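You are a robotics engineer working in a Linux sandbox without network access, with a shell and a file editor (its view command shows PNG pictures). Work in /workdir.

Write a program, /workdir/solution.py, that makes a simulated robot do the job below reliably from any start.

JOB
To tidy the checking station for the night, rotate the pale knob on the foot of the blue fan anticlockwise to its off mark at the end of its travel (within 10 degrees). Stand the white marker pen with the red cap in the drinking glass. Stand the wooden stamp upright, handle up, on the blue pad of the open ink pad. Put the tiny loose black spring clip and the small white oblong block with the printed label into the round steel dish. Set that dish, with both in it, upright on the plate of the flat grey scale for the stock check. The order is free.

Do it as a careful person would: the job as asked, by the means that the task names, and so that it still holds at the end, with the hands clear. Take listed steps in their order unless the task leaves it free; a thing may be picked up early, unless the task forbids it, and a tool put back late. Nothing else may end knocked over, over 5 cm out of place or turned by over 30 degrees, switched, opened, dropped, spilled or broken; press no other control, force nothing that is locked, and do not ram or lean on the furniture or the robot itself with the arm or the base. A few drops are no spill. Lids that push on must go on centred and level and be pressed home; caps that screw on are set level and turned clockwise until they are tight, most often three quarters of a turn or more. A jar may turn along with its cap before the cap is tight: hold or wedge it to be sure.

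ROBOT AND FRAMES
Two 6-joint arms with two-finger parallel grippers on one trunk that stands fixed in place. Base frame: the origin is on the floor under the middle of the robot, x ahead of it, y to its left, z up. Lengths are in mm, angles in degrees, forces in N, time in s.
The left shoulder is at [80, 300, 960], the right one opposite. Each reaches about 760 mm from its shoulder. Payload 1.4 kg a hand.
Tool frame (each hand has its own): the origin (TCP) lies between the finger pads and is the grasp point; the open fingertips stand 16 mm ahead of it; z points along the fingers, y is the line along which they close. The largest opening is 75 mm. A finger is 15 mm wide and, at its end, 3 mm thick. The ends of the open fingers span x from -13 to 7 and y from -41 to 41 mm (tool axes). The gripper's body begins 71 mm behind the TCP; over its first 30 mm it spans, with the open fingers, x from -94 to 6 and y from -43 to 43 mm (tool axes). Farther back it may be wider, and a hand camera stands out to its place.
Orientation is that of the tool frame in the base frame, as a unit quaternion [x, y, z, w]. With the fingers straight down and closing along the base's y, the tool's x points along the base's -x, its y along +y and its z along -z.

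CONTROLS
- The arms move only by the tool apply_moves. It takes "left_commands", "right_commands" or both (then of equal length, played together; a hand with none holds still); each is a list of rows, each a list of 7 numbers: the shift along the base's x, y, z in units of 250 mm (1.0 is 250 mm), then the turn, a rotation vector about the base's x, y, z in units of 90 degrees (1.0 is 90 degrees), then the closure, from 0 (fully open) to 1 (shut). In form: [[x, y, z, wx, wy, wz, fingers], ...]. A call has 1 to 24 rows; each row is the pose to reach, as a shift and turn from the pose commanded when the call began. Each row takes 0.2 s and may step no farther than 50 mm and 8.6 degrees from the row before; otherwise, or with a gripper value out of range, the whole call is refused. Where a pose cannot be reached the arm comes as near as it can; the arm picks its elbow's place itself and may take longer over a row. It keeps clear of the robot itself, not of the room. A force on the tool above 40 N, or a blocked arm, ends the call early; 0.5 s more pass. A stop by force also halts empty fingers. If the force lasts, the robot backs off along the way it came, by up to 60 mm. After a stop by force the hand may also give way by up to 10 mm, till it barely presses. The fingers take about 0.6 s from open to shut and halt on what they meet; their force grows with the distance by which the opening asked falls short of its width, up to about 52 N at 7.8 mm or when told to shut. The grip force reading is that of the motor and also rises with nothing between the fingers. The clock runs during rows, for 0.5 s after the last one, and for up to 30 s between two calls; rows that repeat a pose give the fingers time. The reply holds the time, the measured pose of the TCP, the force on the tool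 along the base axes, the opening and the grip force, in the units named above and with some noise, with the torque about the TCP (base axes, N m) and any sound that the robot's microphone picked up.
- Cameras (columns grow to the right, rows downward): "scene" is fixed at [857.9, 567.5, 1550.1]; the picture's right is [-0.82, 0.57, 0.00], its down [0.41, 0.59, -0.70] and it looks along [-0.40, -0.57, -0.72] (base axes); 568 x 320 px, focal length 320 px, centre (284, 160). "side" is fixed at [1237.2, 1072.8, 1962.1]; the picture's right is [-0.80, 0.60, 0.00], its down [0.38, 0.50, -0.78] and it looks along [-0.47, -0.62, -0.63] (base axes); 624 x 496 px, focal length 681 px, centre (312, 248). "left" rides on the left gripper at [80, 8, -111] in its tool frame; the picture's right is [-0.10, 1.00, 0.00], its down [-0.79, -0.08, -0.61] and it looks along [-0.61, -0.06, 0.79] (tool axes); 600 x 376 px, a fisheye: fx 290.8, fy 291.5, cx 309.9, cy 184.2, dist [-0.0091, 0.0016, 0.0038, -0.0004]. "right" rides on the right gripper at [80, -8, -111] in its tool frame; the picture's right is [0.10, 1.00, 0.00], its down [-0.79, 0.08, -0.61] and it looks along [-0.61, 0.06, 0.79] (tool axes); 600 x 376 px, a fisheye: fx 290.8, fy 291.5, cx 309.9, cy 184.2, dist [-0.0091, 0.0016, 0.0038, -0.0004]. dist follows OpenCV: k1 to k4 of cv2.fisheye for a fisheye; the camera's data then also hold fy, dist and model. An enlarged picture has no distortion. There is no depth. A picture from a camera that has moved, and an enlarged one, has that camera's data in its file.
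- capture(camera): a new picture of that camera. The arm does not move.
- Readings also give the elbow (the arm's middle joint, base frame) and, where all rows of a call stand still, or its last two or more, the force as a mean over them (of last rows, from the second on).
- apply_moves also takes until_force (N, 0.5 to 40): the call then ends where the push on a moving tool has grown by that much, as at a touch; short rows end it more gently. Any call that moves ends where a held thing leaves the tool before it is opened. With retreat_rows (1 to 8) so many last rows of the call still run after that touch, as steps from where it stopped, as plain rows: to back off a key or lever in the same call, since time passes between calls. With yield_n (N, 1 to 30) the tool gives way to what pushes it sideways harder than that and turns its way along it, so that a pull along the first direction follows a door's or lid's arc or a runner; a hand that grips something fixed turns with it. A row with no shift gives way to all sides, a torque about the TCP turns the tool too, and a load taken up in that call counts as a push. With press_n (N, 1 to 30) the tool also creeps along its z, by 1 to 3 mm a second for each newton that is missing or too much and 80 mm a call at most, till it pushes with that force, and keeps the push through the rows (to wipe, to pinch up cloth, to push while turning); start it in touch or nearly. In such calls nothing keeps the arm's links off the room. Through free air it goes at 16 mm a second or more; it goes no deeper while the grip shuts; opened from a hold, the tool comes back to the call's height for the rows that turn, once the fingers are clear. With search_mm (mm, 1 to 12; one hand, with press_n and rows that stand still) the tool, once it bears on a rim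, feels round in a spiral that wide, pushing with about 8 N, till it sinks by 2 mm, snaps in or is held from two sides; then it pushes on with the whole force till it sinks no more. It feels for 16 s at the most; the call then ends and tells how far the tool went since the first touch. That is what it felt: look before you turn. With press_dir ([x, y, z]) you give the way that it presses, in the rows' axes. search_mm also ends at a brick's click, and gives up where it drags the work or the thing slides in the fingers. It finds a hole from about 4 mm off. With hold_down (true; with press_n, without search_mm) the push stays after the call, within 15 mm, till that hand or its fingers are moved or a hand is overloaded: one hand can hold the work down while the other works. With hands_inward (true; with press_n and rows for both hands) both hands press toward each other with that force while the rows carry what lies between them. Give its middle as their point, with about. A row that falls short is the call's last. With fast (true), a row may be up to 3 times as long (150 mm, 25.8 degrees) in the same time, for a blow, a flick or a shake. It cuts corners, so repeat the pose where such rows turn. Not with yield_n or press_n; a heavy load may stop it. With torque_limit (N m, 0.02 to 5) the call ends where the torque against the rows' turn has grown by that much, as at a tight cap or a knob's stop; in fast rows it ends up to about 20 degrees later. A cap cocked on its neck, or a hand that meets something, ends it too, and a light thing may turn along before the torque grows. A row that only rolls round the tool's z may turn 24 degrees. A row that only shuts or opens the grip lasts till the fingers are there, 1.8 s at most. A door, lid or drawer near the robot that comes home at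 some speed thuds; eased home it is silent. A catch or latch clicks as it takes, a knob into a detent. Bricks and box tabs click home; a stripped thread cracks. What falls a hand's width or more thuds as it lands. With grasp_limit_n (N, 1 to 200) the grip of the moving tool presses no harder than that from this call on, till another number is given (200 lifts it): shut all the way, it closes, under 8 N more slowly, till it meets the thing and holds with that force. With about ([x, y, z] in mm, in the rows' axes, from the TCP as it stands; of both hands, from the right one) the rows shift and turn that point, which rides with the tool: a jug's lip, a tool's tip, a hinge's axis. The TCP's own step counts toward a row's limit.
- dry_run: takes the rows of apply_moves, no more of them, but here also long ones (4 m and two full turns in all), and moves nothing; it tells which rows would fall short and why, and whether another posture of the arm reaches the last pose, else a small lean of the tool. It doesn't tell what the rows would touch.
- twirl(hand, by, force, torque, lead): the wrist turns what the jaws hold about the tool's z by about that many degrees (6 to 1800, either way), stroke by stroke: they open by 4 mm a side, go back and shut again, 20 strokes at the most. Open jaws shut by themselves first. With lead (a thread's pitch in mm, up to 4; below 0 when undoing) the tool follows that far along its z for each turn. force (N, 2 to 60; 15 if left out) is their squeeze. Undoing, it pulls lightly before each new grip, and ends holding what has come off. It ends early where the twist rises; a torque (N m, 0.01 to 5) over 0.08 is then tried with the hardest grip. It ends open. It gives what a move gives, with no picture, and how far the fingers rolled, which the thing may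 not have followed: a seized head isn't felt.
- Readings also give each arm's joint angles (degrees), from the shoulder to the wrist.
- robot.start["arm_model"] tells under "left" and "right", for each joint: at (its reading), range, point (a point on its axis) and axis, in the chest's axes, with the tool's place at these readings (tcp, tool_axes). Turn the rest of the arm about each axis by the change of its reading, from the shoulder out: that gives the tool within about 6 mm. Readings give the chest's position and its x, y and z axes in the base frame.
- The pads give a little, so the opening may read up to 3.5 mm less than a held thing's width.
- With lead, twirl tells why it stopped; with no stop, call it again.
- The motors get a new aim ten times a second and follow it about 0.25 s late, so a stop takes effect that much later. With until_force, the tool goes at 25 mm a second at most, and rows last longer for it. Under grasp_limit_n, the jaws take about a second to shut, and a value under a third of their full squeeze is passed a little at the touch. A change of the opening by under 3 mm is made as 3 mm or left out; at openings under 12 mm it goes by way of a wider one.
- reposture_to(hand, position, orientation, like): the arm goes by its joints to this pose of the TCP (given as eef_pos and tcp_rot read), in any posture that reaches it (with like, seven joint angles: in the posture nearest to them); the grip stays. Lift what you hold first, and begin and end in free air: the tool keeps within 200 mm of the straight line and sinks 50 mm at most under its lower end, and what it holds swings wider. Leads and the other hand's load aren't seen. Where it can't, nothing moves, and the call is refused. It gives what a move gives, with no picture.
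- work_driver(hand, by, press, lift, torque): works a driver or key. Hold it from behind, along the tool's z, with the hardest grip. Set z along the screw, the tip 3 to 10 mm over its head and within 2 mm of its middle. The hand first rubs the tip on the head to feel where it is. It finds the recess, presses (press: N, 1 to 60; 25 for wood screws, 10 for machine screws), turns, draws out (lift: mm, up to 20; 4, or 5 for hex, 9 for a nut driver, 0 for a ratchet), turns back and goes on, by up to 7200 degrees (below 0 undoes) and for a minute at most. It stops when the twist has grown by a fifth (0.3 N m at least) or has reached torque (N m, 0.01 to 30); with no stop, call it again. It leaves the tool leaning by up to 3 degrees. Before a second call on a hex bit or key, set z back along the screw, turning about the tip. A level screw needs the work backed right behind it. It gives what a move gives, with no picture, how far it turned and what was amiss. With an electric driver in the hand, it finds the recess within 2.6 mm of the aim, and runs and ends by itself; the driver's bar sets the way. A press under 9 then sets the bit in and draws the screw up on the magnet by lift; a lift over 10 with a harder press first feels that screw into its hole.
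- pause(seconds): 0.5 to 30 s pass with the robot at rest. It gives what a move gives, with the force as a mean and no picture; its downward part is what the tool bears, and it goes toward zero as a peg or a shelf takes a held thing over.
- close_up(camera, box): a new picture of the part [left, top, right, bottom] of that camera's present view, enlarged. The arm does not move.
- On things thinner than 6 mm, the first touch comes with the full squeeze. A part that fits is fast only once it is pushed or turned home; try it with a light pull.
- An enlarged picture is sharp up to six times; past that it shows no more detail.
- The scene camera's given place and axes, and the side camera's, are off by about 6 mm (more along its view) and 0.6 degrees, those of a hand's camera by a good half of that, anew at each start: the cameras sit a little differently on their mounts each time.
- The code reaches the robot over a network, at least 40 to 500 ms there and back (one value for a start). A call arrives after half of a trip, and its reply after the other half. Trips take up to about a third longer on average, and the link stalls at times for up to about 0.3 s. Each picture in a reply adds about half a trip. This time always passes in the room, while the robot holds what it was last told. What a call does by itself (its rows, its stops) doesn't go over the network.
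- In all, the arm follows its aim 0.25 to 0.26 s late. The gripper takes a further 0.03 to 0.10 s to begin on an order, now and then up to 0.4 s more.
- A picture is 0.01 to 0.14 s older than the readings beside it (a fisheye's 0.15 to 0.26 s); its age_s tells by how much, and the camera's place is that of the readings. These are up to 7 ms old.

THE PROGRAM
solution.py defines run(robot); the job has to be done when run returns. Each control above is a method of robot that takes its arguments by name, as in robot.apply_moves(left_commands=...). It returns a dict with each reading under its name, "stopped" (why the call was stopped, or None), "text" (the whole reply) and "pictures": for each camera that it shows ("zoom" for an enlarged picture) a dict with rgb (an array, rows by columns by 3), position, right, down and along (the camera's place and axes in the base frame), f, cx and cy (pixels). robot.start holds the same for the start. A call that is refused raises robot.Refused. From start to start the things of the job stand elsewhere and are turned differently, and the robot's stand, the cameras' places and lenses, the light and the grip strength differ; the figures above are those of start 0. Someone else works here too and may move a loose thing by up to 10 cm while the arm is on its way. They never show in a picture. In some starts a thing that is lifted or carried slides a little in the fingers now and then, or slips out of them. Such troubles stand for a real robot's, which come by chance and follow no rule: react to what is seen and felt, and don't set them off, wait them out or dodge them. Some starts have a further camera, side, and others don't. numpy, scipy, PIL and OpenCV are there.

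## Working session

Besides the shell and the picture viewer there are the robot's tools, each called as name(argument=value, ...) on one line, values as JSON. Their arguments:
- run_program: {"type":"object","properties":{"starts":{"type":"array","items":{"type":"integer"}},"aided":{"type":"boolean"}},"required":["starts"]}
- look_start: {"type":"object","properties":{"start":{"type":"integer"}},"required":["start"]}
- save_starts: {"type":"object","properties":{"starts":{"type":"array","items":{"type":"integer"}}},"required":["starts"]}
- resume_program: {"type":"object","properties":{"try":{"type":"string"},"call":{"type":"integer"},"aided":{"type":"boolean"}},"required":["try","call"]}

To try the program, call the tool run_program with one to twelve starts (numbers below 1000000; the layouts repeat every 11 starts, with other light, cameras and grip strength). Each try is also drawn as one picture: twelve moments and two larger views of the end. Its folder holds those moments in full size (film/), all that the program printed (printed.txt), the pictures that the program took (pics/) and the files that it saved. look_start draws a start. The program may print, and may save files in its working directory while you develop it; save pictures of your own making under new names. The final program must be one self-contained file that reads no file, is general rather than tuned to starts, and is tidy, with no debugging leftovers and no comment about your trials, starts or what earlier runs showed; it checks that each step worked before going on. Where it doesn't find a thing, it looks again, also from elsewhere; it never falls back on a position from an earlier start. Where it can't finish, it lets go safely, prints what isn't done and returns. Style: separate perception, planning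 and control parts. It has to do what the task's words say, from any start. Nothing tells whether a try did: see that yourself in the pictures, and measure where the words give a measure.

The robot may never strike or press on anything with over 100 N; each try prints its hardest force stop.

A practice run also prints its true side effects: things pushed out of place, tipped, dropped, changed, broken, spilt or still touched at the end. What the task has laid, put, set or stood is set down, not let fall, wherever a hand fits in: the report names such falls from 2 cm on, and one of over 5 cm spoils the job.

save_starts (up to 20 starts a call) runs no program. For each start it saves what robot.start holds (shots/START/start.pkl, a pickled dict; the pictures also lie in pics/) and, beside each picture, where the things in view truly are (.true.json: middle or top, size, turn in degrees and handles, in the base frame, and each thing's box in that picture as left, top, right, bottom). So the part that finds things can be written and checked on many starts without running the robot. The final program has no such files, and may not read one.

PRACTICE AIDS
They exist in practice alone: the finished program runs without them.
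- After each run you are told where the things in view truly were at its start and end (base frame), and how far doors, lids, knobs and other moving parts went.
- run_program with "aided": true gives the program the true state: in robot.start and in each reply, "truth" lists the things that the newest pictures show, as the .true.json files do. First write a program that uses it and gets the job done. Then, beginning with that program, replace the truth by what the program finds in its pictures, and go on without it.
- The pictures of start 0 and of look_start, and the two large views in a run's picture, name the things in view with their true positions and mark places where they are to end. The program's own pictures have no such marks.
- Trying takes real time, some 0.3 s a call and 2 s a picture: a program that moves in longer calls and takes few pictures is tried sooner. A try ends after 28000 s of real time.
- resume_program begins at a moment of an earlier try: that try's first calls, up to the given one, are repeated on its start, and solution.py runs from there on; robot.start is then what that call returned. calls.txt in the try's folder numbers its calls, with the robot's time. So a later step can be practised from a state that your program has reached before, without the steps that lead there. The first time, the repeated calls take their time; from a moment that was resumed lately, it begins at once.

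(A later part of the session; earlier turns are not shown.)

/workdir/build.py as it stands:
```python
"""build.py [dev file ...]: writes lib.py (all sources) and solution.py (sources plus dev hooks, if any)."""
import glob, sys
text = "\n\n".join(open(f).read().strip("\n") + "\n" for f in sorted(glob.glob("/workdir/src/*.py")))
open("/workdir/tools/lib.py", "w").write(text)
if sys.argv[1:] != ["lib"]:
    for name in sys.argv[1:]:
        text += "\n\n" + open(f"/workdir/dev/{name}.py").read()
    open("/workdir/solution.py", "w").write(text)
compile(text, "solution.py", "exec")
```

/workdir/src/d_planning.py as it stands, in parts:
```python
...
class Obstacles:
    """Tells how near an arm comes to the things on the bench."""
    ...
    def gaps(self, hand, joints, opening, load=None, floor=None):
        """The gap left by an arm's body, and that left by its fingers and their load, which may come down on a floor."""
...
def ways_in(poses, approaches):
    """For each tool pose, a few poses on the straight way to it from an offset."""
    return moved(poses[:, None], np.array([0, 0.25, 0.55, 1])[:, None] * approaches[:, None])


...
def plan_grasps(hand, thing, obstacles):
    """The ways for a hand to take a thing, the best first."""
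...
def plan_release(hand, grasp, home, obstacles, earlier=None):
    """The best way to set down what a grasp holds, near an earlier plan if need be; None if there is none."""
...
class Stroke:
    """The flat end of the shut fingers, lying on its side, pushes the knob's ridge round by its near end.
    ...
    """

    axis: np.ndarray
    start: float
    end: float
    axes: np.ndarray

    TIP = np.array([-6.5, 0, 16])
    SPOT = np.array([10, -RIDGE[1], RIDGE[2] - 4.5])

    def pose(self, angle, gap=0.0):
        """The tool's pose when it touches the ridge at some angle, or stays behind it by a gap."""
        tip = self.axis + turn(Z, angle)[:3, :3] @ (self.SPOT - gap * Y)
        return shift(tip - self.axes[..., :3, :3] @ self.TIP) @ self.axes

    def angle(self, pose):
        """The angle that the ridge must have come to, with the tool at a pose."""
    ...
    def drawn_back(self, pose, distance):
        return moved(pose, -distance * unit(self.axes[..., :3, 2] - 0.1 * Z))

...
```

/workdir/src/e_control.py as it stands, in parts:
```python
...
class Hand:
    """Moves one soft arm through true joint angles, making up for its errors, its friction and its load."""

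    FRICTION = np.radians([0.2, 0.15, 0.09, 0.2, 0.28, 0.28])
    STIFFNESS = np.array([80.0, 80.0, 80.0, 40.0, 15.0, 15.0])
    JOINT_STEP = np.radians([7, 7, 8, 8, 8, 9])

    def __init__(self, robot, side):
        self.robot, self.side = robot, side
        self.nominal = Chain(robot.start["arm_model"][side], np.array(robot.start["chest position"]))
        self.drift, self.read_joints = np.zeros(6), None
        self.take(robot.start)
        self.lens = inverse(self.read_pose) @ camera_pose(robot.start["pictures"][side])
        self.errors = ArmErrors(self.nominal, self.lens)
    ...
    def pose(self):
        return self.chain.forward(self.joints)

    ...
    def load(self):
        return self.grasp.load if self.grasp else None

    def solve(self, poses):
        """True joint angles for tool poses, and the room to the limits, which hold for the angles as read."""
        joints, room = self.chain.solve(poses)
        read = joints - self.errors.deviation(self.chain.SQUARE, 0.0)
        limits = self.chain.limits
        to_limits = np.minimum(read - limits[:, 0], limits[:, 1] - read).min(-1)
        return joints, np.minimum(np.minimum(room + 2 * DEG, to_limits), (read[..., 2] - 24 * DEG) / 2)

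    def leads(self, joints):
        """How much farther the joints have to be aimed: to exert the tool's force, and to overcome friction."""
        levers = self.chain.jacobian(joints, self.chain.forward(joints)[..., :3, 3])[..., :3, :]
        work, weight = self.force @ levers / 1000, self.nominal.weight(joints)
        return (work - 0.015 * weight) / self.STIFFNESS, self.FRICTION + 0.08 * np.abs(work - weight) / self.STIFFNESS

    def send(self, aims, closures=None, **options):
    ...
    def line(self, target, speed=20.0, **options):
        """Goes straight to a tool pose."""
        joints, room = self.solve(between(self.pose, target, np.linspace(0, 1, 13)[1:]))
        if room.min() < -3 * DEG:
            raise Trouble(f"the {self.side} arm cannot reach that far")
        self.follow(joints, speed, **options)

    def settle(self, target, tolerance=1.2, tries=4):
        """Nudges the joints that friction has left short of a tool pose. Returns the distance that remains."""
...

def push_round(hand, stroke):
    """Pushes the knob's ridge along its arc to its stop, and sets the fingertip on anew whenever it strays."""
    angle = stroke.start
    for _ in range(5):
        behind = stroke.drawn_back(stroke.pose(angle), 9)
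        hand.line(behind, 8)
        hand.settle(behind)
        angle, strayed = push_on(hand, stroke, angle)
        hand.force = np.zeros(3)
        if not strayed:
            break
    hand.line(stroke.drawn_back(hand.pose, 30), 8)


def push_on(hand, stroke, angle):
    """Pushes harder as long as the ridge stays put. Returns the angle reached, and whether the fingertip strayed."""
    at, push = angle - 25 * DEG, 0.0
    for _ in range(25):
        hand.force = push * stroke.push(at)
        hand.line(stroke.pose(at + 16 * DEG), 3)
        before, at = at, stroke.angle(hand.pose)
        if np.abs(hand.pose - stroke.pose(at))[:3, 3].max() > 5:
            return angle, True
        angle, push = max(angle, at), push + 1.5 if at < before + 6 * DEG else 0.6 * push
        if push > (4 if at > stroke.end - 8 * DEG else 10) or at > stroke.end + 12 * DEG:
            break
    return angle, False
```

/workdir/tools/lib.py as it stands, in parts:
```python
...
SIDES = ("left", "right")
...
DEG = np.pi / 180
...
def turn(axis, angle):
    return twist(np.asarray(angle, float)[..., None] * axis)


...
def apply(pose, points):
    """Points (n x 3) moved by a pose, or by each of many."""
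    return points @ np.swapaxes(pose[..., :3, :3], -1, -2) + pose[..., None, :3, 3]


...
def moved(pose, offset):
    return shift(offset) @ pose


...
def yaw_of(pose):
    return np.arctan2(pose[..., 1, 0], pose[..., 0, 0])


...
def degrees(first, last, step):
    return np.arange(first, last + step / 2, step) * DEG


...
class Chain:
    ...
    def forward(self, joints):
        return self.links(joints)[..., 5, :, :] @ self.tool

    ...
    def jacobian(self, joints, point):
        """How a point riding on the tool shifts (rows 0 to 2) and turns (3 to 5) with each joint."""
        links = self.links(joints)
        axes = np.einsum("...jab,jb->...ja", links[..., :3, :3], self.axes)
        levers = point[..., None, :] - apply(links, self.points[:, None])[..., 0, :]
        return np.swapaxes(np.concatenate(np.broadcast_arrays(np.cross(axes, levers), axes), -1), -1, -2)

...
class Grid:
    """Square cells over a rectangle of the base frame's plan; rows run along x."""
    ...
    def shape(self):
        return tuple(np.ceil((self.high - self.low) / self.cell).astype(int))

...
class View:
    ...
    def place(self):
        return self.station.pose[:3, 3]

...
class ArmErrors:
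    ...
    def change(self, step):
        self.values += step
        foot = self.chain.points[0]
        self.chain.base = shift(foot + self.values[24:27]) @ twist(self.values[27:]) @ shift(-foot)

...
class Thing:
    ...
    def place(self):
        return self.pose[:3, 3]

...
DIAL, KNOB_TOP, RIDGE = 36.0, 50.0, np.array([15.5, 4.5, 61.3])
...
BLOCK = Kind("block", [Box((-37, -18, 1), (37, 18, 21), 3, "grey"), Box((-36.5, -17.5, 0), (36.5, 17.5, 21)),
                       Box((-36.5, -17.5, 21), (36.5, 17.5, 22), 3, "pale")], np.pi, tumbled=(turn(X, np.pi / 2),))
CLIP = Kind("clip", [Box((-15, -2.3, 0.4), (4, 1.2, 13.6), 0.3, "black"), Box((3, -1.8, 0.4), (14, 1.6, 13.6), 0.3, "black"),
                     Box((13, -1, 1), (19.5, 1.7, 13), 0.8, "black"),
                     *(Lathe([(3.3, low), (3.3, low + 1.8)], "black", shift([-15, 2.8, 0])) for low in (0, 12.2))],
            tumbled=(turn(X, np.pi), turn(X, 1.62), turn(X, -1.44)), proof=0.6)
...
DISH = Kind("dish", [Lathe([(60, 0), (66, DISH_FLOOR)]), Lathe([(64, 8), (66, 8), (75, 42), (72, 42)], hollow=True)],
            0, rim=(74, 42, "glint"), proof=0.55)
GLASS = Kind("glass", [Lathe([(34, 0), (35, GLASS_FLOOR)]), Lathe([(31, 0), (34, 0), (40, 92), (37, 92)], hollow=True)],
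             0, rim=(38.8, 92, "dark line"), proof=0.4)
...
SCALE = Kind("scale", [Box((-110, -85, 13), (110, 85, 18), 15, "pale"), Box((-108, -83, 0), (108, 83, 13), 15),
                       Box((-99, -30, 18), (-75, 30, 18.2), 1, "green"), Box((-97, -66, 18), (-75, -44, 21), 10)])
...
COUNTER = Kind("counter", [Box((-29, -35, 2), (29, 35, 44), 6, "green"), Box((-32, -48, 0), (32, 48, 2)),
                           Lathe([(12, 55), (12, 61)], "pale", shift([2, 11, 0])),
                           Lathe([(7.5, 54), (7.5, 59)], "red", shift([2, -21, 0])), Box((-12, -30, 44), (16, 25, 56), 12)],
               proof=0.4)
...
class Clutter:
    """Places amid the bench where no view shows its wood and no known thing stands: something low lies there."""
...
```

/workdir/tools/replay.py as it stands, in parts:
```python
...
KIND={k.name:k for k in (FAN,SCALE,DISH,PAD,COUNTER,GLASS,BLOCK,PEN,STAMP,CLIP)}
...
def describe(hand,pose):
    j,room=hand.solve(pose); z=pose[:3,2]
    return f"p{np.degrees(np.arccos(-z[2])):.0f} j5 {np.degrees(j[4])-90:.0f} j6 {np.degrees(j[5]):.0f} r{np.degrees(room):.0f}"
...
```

```bash
cd /workdir; python - <<'EOF'
p='src/e_control.py'; s=open(p).read()
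s=s.replace('''    STIFFNESS = np.array([80.0, 80.0, 80.0, 40.0, 15.0, 15.0])
''','''    GEAR_LOSS = np.radians([0.058, 0.058, 0.058, 0.14, 0.14, 0.14])
    STIFFNESS = np.array([80.0, 80.0, 80.0, 10.0, 10.0, 10.0])
''')
s=s.replace('''        levers = self.chain.jacobian(joints, self.chain.forward(joints)[..., :3, 3])[..., :3, :]
        work, weight = self.force @ levers / 1000, self.nominal.weight(joints)
        return (work - 0.015 * weight) / self.STIFFNESS, self.FRICTION + 0.08 * np.abs(work - weight) / self.STIFFNESS
''','''        point = apply(self.chain.forward(joints), (self.load.middle if self.load else Stroke.TIP)[None])[..., 0, :]
        work, weight = self.force @ self.chain.jacobian(joints, point)[..., :3, :] / 1000, self.nominal.weight(joints)
        return (work - 0.015 * weight) / self.STIFFNESS, self.FRICTION + self.GEAR_LOSS * np.abs(work - weight)
''')
i=s.index("def push_round")
s=s[:i]+'''def push_round(hand, stroke):
    """Pushes the knob's ridge along its arc to its stop, and sets the fingertip on anew whenever it strays."""
    angle, trim = stroke.start, np.zeros(3)
    for _ in range(5):
        behind = moved(stroke.drawn_back(stroke.pose(angle - 25 * DEG), 8), trim)
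        hand.line(behind, 8)
        hand.settle(behind)
        angle, astray = push_on(hand, stroke, angle, trim)
        hand.force = np.zeros(3)
        if astray is None:
            break
        trim = 0.5 * trim - 0.35 * astray
    hand.line(stroke.drawn_back(hand.pose, 30), 8)


def push_on(hand, stroke, angle, trim):
    """Pushes harder as long as the ridge stays put. Returns the angle reached, and any way the fingertip strayed."""
    at, push = angle - 35 * DEG, 0.0
    for _ in range(25):
        hand.force = push * stroke.push(at)
        hand.line(moved(stroke.pose(at + 18 * DEG), trim), 3)
        before, at = at, stroke.angle(hand.pose)
        astray = (hand.pose - stroke.pose(at))[:3, 3]
        if np.abs(astray).max() > 5.5:
            return angle, astray
        angle, push = max(angle, at), push + 1.2 if at < before + 6 * DEG else 0.6 * push
        if push > (4.5 if at > stroke.end - 8 * DEG else 10) or at > stroke.end + 15 * DEG:
            break
    return angle, None
'''
open(p,'w').write(s)
p='src/d_planning.py'; s=open(p).read()
s=s.replace("SPOT = np.array([10, -RIDGE[1], RIDGE[2] - 4.5])","SPOT = np.array([8, -RIDGE[1], RIDGE[2] - 3.5])")
s=s.replace('''    def pose(self, angle, gap=0.0):
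        """The tool's pose when it touches the ridge at some angle, or stays behind it by a gap."""
        tip = self.axis + turn(Z, angle)[:3, :3] @ (self.SPOT - gap * Y)
''','''    def pose(self, angle):
        """The tool's pose when it touches the ridge at some angle."""
        tip = self.axis + turn(Z, angle)[:3, :3] @ self.SPOT
''')
open(p,'w').write(s)
EOF
python build.py lib; cat tools/replay.py; grep -n "clip" runs/012_start100/log.txt | cut -c1-200 | head -20; ls runs/012_start100/world*
```

```text
import sys,pickle,time; sys.path.insert(0,'/workdir/tools')
from lib import *
from mont import mont
np.set_printoptions(precision=2,suppress=True,linewidth=170)
def load(path):
    """hands, cameras, list of views of a recorded run (masks made as in the run)"""
    start,calls=pickle.load(open(path+'/log.pkl','rb'))
    class R: pass
    r=R(); r.start=start
    hands={s:Hand(r,s) for s in SIDES}; cams=Cameras(r,hands); views=[]; last={}
    for name,k,rep in calls:
        if name in('apply_moves','pause'):
            for s in SIDES:
                if s+'_commands' in k: hands[s].take(rep)
        elif name=='capture':
            r.capture=lambda camera: rep
            c=k['camera']
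            if c=='scene': v=cams.overview=cams.view(rep['pictures']['scene'],cams.overview.station)
            else: v=cams.from_hand(hands[c])
            last[c]=v; v.kind='full'; views.append(v)
        elif name=='close_up':
            c=k['camera']; v=cams.view(rep['pictures']['zoom'],last.get(c,cams.overview).station); v.kind='zoom'; views.append(v)
    return start,hands,cams,views
def truth_of(start):
    return {t['name']+(' top' if 'top' in t else ''):t for t in start['truth']}
def bgr(v): return np.ascontiguousarray(v.rgb[...,::-1])
def landmark_errors(views,T):
    """offset of a few coloured landmarks from the truth, median over views"""
    out={}
    marks={'pad':(T['ink pad top']['top'],75,lambda r,g,b:b>1.45*r),
           'block':(np.add(T['LED driver']['centre'],[0,0,4]),60,lambda r,g,b:(b>105)&(b>.75*r)),
           'tare':(T['check scale tare button']['centre'],28,lambda r,g,b:g<75)}
    if 'count key' in T: marks['key']=(np.add(T['count key']['centre'],[0,0,1]),32,lambda r,g,b:b>125)
    for n,(c,h,f) in marks.items():
        c=np.array(c,float); g=np.arange(-h,h+.1,.5); P=c+g[:,None,None]*X+g[None,:,None]*Y; res=[]
        for v in views:
            px=v.project(P)
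            if sample(v.clear,px).min()<.9 or unit(v.place-c)[2]<.55: continue
            m=f(*cv2.split(sample(v.rgb,px).astype(float))).astype(np.uint8)
            m=cv2.morphologyEx(m,cv2.MORPH_CLOSE,square(9))
            k,lab,st,cen=cv2.connectedComponentsWithStats(m)
            if k<2: continue
            i=1+st[1:,4].argmax(); (u,w),_,_=cv2.minAreaRect(np.argwhere(lab==i).astype(np.float32)); res.append((u*.5-h,w*.5-h))
        if res: out[n]=(len(res),np.median(res,0).round(1))
    return out

def calibrated(path):
    """survey views of a recorded run, calibrated; cached"""
    import os
    if os.path.exists(path+'/cal.pkl'):
        out=pickle.load(open(path+'/cal.pkl','rb'))
        for b in {v.balance for v in out[2]}: b.learn([v for v in out[2] if v.balance is b])
        return out
    start,hands,cams,views=load(path)
    for s,h in hands.items(): h.errors.sightings=find_fingertips([v for v in views if v.station.side==s and v.kind=='full'],h.lens,75)
    use=[v for v in views if v.station.side or v.kind=='zoom']
    C=Calibration({s:h.errors for s,h in hands.items()}); C.add(use,[40,12,4])
    for s,b in cams.balances.items(): b.learn([v for v in use if v.station.side==s])
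    out=(start,{s:h.errors for s,h in hands.items()},use,[C.support(s) for s in C.stations])
    pickle.dump(out,open(path+'/cal.pkl','wb')); return out
def crop(v,c,half,px=400):
    c=np.array(c,float); ray=unit(c-v.place); r=unit(np.cross(ray,Z)); d=np.cross(ray,r)
    g=np.linspace(-half,half,px); P=c+g[None,:,None]*r+g[:,None,None]*d
    im=cv2.remap(bgr(v),v.project(P).astype(np.float32),None,cv2.INTER_CUBIC)
    def pr(Q):
        q=Q-v.place; q=q*(np.linalg.norm(c-v.place)/(q@ray))[...,None]+v.place-c
        return np.stack([q@r,q@d],-1)/half*(px-1)/2+(px-1)/2
    return im,pr
def dots(im,pr,P,col=(0,255,0),r=12):
    for p in pr(np.array(P,float).reshape(-1,3)): cv2.circle(im,tuple(np.round(np.clip(p,-999,9999)*16).astype(int)),r,col,-1,cv2.LINE_AA,4)
def overlay(t,v,px=400,others=(),zoom=1.15,hidden=False):
    im,pr=crop(v,t.middle,t.kind.radius*zoom+5,px)
    P,N,off,ev,share,pixel=sightlines(t,v,others,2.0)
    if hidden:
        for p in t.kind.parts:
            if not p.colour: dots(im,pr,apply(t.pose,p.vertices),(255,200,0),9)
    if len(P):
        good=ev[:,np.abs(off)<1.2+pixel/2].max(1)>.5
        dots(im,pr,P[good]); dots(im,pr,P[~good],(0,0,255))
    return im

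def ortho(views,pose,z,half,px=400,n=3):
    """best views laid flat in a thing's frame (x down, y right), with a 10 mm dot grid"""
    g=np.linspace(-half,half,px); P=apply(pose,(g[:,None,None]*X+g[None,:,None]*Y+z*Z).reshape(-1,3)).reshape(px,px,3)
    c=P[px//2,px//2]; vs=sorted(views,key=lambda v:-sample(v.clear,v.project(P[::20,::20])).mean()**3*v.focal[0]/np.linalg.norm(c-v.place))[:n]
    im=np.mean([cv2.remap(bgr(v),v.project(P).astype(np.float32),None,cv2.INTER_CUBIC) for v in vs],0).astype(np.uint8)
    for a in range(-int(half//10)*10,int(half),10):
        for b in range(-int(half//10)*10,int(half),10):
            cv2.circle(im,(int((b+half)/2/half*(px-1)*16),int((a+half)/2/half*(px-1)*16)),10,(0,0,255) if a%50==0 or b%50==0 else (0,255,255),-1,cv2.LINE_AA,4)
    return im
NAMES={'scale':'check scale','dish':'steel parts dish','ink pad':'ink pad top','glass':'tumbler','block':'LED driver','pen':'marker pen','stamp':'rubber stamp','clip':'spare clip','fan':'desk fan speed dial'}
def compare(found,T):
    """misses against the truth after the best common shift and turn"""
    A,B,N=[],[],[]
    for t in found:
        if t.kind.name in NAMES:
            e=T[NAMES[t.kind.name]]; B.append(e.get('centre',e.get('top'))[:2]); N.append(t)
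            A.append((t.pose@KNOB_SEAT)[:2,3] if t.kind is FAN else t.place[:2])
    A,B=np.array(A),np.array(B); M=cv2.estimateAffinePartial2D(A,B,ransacReprojThreshold=4)[0]
    ang=np.arctan2(M[1,0],M[0,0]); R=turn(Z,ang)[:2,:2]; d=A@R.T-B; d-=np.median(d,0); out=[]
    for t,m in zip(N,d):
        e=T[NAMES[t.kind.name]]; y=np.degrees(yaw_of(t.pose)+ang)
        if t.kind is PAD: u=np.subtract(T['ink pad']['centre'],e['top']); y=wrap(y-np.degrees(np.arctan2(u[1],u[0])),360)
        elif t.kind is FAN: y-=125
        elif t.kind in (PEN,BLOCK,STAMP): y=wrap(y-e['yaw'],180)
        out.append(f"{t.kind.name} {m[0]:.1f},{m[1]:.1f}"+(f" {y:.0f}d" if t.kind.period else '')+f" q{t.quality:.2f}")
    return '; '.join(out)
KIND={k.name:k for k in (FAN,SCALE,DISH,PAD,COUNTER,GLASS,BLOCK,PEN,STAMP,CLIP)}
def world(n):
    """hands, things and clutter of a recorded survey"""
    import os
    if not os.path.exists(f'/tmp/world{n}.pkl'):
        start,errors,use,sup=calibrated(f'runs/007_start{n}')
        found=[Thing(KIND[k],p) for k,p in pickle.load(open(f'/tmp/found{n}.pkl','rb')) if k!='clip']
        found.append(Plans(use,(300,-540),(820,560)).find(CLIP,found))
        pickle.dump((start,{s:e.values for s,e in errors.items()},[(t.kind.name,t.pose) for t in found],Clutter(use,found)),open(f'/tmp/world{n}.pkl','wb'))
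    start,vals,found,cl=pickle.load(open(f'/tmp/world{n}.pkl','rb'))
    class R: pass
    r=R(); r.start=start; hands={s:Hand(r,s) for s in SIDES}
    for s in SIDES: hands[s].errors.change(vals[s]-hands[s].errors.values)
    return hands,{KIND[k]:Thing(KIND[k],p) for k,p in found},cl
def describe(hand,pose):
    j,room=hand.solve(pose); z=pose[:3,2]
    return f"p{np.degrees(np.arccos(-z[2])):.0f} j5 {np.degrees(j[4])-90:.0f} j6 {np.degrees(j[5]):.0f} r{np.degrees(room):.0f}"
KIND['knob']=KNOB
def load_fit(path):
    d=pickle.load(open(path,'rb')); views=[]
    for e in d['views']:
        v=View.__new__(View); v.rgb=cv2.imdecode(e['png'],1); v.size=np.array(v.rgb.shape[1::-1]); v.clear=np.unpackbits(e['clear'])[:v.rgb[...,0].size].reshape(v.rgb.shape[:2]).astype(np.float32)
        v.focal,v.centre,v.bend=e['focal'],e['centre'],e['bend']; v.station=Station(e['pose'],e['pose']); v.balance=Balance(); v.balance.offset=e['offset']; views.append(v)
    k=KIND[d['kind']]
    return Thing(k,d['pose']),Thing(k,d['before']),views,[Thing(KIND[n],p) for n,p in d['others']],d['truth']
2:[44 64s] survey fan [ 764. -188.] 0.79; scale [472. -54.] 0.89; dish [ 410. -285.] 0.81; ink pad [470. 108.] 0.86; counter [709. -17.] 0.75; glass [693. 198.] 0.54; block [ 556. -204.] 0.93; pen [40
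129:[231 393s] plan_transfer clip 4.4 of 7.6 l [634.  -6. 778.] p45 j5 -10 j6 -5 r10 
130:[231 393s] plan_transfer clip right none 
137:[249 423s] match clip [641.6  -5.2 767. ] yaw -34 tilt 0 q0.97 e1.4 v1 moved [1.  1.9 0. ] 0.3d true [652.   0. 767.] 
138:[249 423s] plan_transfer clip left none 
139:[249 423s] plan_transfer clip right none 
143:[254 437s] match clip [642.6  -5.7 767. ] yaw -37 tilt 0 q0.68 e1.1 v1 moved [ 1.  -0.4  0. ] 3.8d true [652.   0. 767.] 
146:[257 442s] match clip [642.5  -5.9 767. ] yaw -36 tilt 0 q0.78 e2.5 v2 moved [ 0.9 -0.7  0. ] 2.2d true [652.   0. 767.] 
147:[257 442s]   TROUBLE in bring_home there is no way to bring the clip to the dish
148:[257 442s] attempt ==== clip False cpu 8.1
149:[257 442s] plan_transfer clip left none 
150:[257 442s] plan_transfer clip right none 
153:[260 449s] match clip [637.6  -7.9 767. ] yaw 146 tilt 0 q0.49 e0.9 v1 moved [-4.8 -1.9  0. ] 177.7d true [652.   0. 767.] 
156:[263 454s] match clip [642.8  -6.  767. ] yaw -35 tilt 0 q0.67 e2.5 v2 moved [ 0.3 -0.   0. ] 0.9d true [652.   0. 767.] 
157:[263 454s]   TROUBLE in bring_home there is no way to bring the clip to the dish
158:[263 454s] attempt ==== clip False cpu 4.6
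159:[263 454s] plan_transfer clip left none 
160:[263 454s] plan_transfer clip right none 
163:[266 460s] match clip [643.1  -5.8 767. ] yaw -34 tilt 0 q0.89 e1.4 v1 moved [0.3 0.1 0. ] 1.1d true [652.   0. 767.] 
164:[266 460s]   TROUBLE in bring_home there is no way to bring the clip to the dish
runs/012_start100/world_159.pkl
runs/012_start100/world_170.pkl
runs/012_start100/world_231.pkl
runs/012_start100/world_249.pkl
runs/012_start100/world_257.pkl
runs/012_start100/world_263.pkl
runs/012_start100/world_266.pkl
runs/012_start100/world_274.pkl
runs/012_start100/world_350.pkl
runs/012_start100/world_366.pkl
runs/012_start100/world_449.pkl
runs/012_start100/world_453.pkl
runs/012_start100/world_456.pkl
runs/012_start100/world_462.pkl
runs/012_start100/world_465.pkl
```

```bash
cd /workdir; sed -i 's/RIDGE\[2\] - 3.5\])/RIDGE[2] - 4])/' src/d_planning.py; sed -i 's/np.abs(astray).max() > 5.5/np.abs(astray).max() > 5.8/' src/e_control.py; python build.py lib; cat >> tools/replay.py <<'EOF'
def run_world(path):
    start,vals,found,away=pickle.load(open(path,'rb'))
    class R: pass
    r=R(); r.start=start; hands={s:Hand(r,s) for s in SIDES}
    for s in SIDES: hands[s].errors.change(vals[s]-hands[s].errors.values)
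    cl=Clutter.__new__(Clutter); cl.grid=Grid(np.array([200.0, -700.0]), np.array([920.0, 760.0]), 4.0); cl.away=away
    return hands,{KIND[k]:Thing(KIND[k],p) for k,p in found},cl
def why(hand,poses,opening,T,cl,load=None,floor=None):
    """gaps to each thing along poses"""
    j,room=hand.solve(poses); out=[f"room {np.degrees(room.min()):.0f}"]
    class No:
        def distance(self,p): return np.full(p.shape[:-1],200.)
    for name,ob in [(t.kind.name,Obstacles([t],No())) for t in T.values() if not load or t.kind is not load.kind]+[('clutter',Obstacles([],cl)),('bench',Obstacles([],No()))]:
        b,f=ob.gaps(hand,j,opening,load,floor)
        if b.min()<25 or f.min()<10: out.append(f"{name} {b.min():.0f}/{f.min():.1f}")
    return '; '.join(out)
EOF
cat > /tmp/c1.py <<'EOF'
import sys; sys.path.insert(0,'/workdir/tools')
from replay import *
for w in sys.argv[1:]:
    hands,T,cl=run_world(w); print(w,{t.kind.name:(t.place.round(),round(np.degrees(yaw_of(t.pose)))) for t in T.values() if t.kind in (CLIP,DISH,BLOCK,COUNTER,SCALE,GLASS)})
    ob=Obstacles(T.values(),cl)
    for s,h in hands.items():
        G=plan_grasps(h,T[CLIP],ob); print(s,len(G))
        for g in G[:4]:
            r=plan_release(h,g,T[DISH],ob)
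            print(f"  {g.cost:.1f}",describe(h,g.pose),g.pose[:3,2],why(h,ways_in(g.pose[None],g.approach[None])[0],g.opening,T,cl,None,760),'| rel',r and f"{r.cost:.1f}")
EOF
OMP_NUM_THREADS=1 python /tmp/c1.py runs/012_start100/world_231.pkl runs/012_start100/world_249.pkl; grep -h "plan_transfer clip" runs/012_start10[1-4]/log.txt; ls runs/012_start100/*clip*jpg | head -4
```

```text
runs/012_start100/world_231.pkl {'scale': (array([473., -55., 760.]), -1), 'dish': (array([486., -47., 778.]), 24), 'counter': (array([709., -17., 760.]), 1), 'glass': (array([693., 198., 760.]), 0), 'block': (array([500., -60., 791.]), -40), 'clip': (array([639.,  -8., 760.]), -34)}
left 12
  4.4 p45 j5 -10 j6 -5 r10 [ 0.55 -0.45 -0.71] room 10; dish 13/12.0; ink pad 13/12.0; clip 26/7.1 | rel 3.2
  4.7 p45 j5 -10 j6 -5 r10 [ 0.55 -0.45 -0.71] room 10; dish 13/12.0; ink pad 13/12.0; clip 26/6.7 | rel 3.2
  4.9 p45 j5 -10 j6 -5 r10 [ 0.55 -0.45 -0.71] room 8; dish 13/12.0; ink pad 13/12.0; clip 26/7.1 | rel 3.2
  5.3 p40 j5 -5 j6 -5 r1 [ 0.53 -0.36 -0.77] room 1; dish 13/12.0; clip 38/6.9 | rel 3.3
right 0
runs/012_start100/world_249.pkl {'scale': (array([473., -55., 760.]), -1), 'dish': (array([489., -49., 778.]), 24), 'counter': (array([709., -17., 760.]), 1), 'glass': (array([693., 198., 760.]), 0), 'block': (array([500., -60., 791.]), -40), 'clip': (array([640.,  -6., 760.]), -34)}
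left 12
  4.4 p45 j5 -10 j6 -5 r11 [ 0.55 -0.45 -0.71] room 11; dish 13/12.0; ink pad 13/12.0; clip 26/7.1 | rel None
  4.7 p45 j5 -10 j6 -5 r11 [ 0.55 -0.45 -0.71] room 11; dish 13/12.0; ink pad 13/12.0; clip 26/6.7 | rel None
  4.8 p45 j5 -10 j6 -5 r11 [ 0.55 -0.45 -0.71] room 8; dish 13/12.0; ink pad 13/12.0; clip 26/7.1 | rel None
  5.3 p40 j5 -5 j6 -5 r2 [ 0.53 -0.36 -0.77] room 2; dish 13/12.0; clip 38/6.9 | rel None
right 0
[238 337s] plan_transfer clip 6.3 of 6.5 l [638. -49. 776.] p50 j5 -1 j6 -0 r9 
[238 337s] plan_transfer clip 8.1 of 8.1 r [638. -50. 781.] p38 j5 18 j6 47 r8 
[255 359s] plan_transfer clip 6.3 of 6.5 l [639. -47. 776.] p50 j5 -2 j6 -1 r9 
[255 359s] plan_transfer clip 7.5 of 7.5 r [639. -48. 781.] p38 j5 19 j6 48 r7 
[252 332s] plan_transfer clip 2.6 of 4.3 l [587.  -7. 779.] p35 j5 -8 j6 -6 r12 
[252 332s] plan_transfer clip 6.0 of 7.4 r [587.  -8. 781.] p28 j5 17 j6 60 r1 
[269 356s] plan_transfer clip 2.6 of 3.8 l [589.  -8. 779.] p35 j5 -8 j6 -5 r11 
[269 356s] plan_transfer clip 6.1 of 7.0 r [588.  -8. 780.] p36 j5 28 j6 59 r4 
[246 352s] plan_transfer clip 5.6 of 5.6 l [654.  -2. 778.] p45 j5 -10 j6 -5 r3 
[246 352s] plan_transfer clip right none 
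[268 384s] plan_transfer clip 5.3 of 5.3 l [656.  -1. 778.] p45 j5 -11 j6 -6 r3 
[268 384s] plan_transfer clip right none 
[276 418s] plan_transfer clip 3.8 of 6.6 l [647.  21. 778.] p45 j5 -10 j6 -5 r12 
[276 418s] plan_transfer clip right none 
[291 445s] plan_transfer clip 3.4 of 7.5 l [650.  24. 778.] p45 j5 -10 j6 -5 r12 
[291 445s] plan_transfer clip right none 
runs/012_start100/fit_249_match_clip_0.jpg
runs/012_start100/fit_254_match_clip_0.jpg
runs/012_start100/fit_257_match_clip_0.jpg
runs/012_start100/fit_257_match_clip_1.jpg
```

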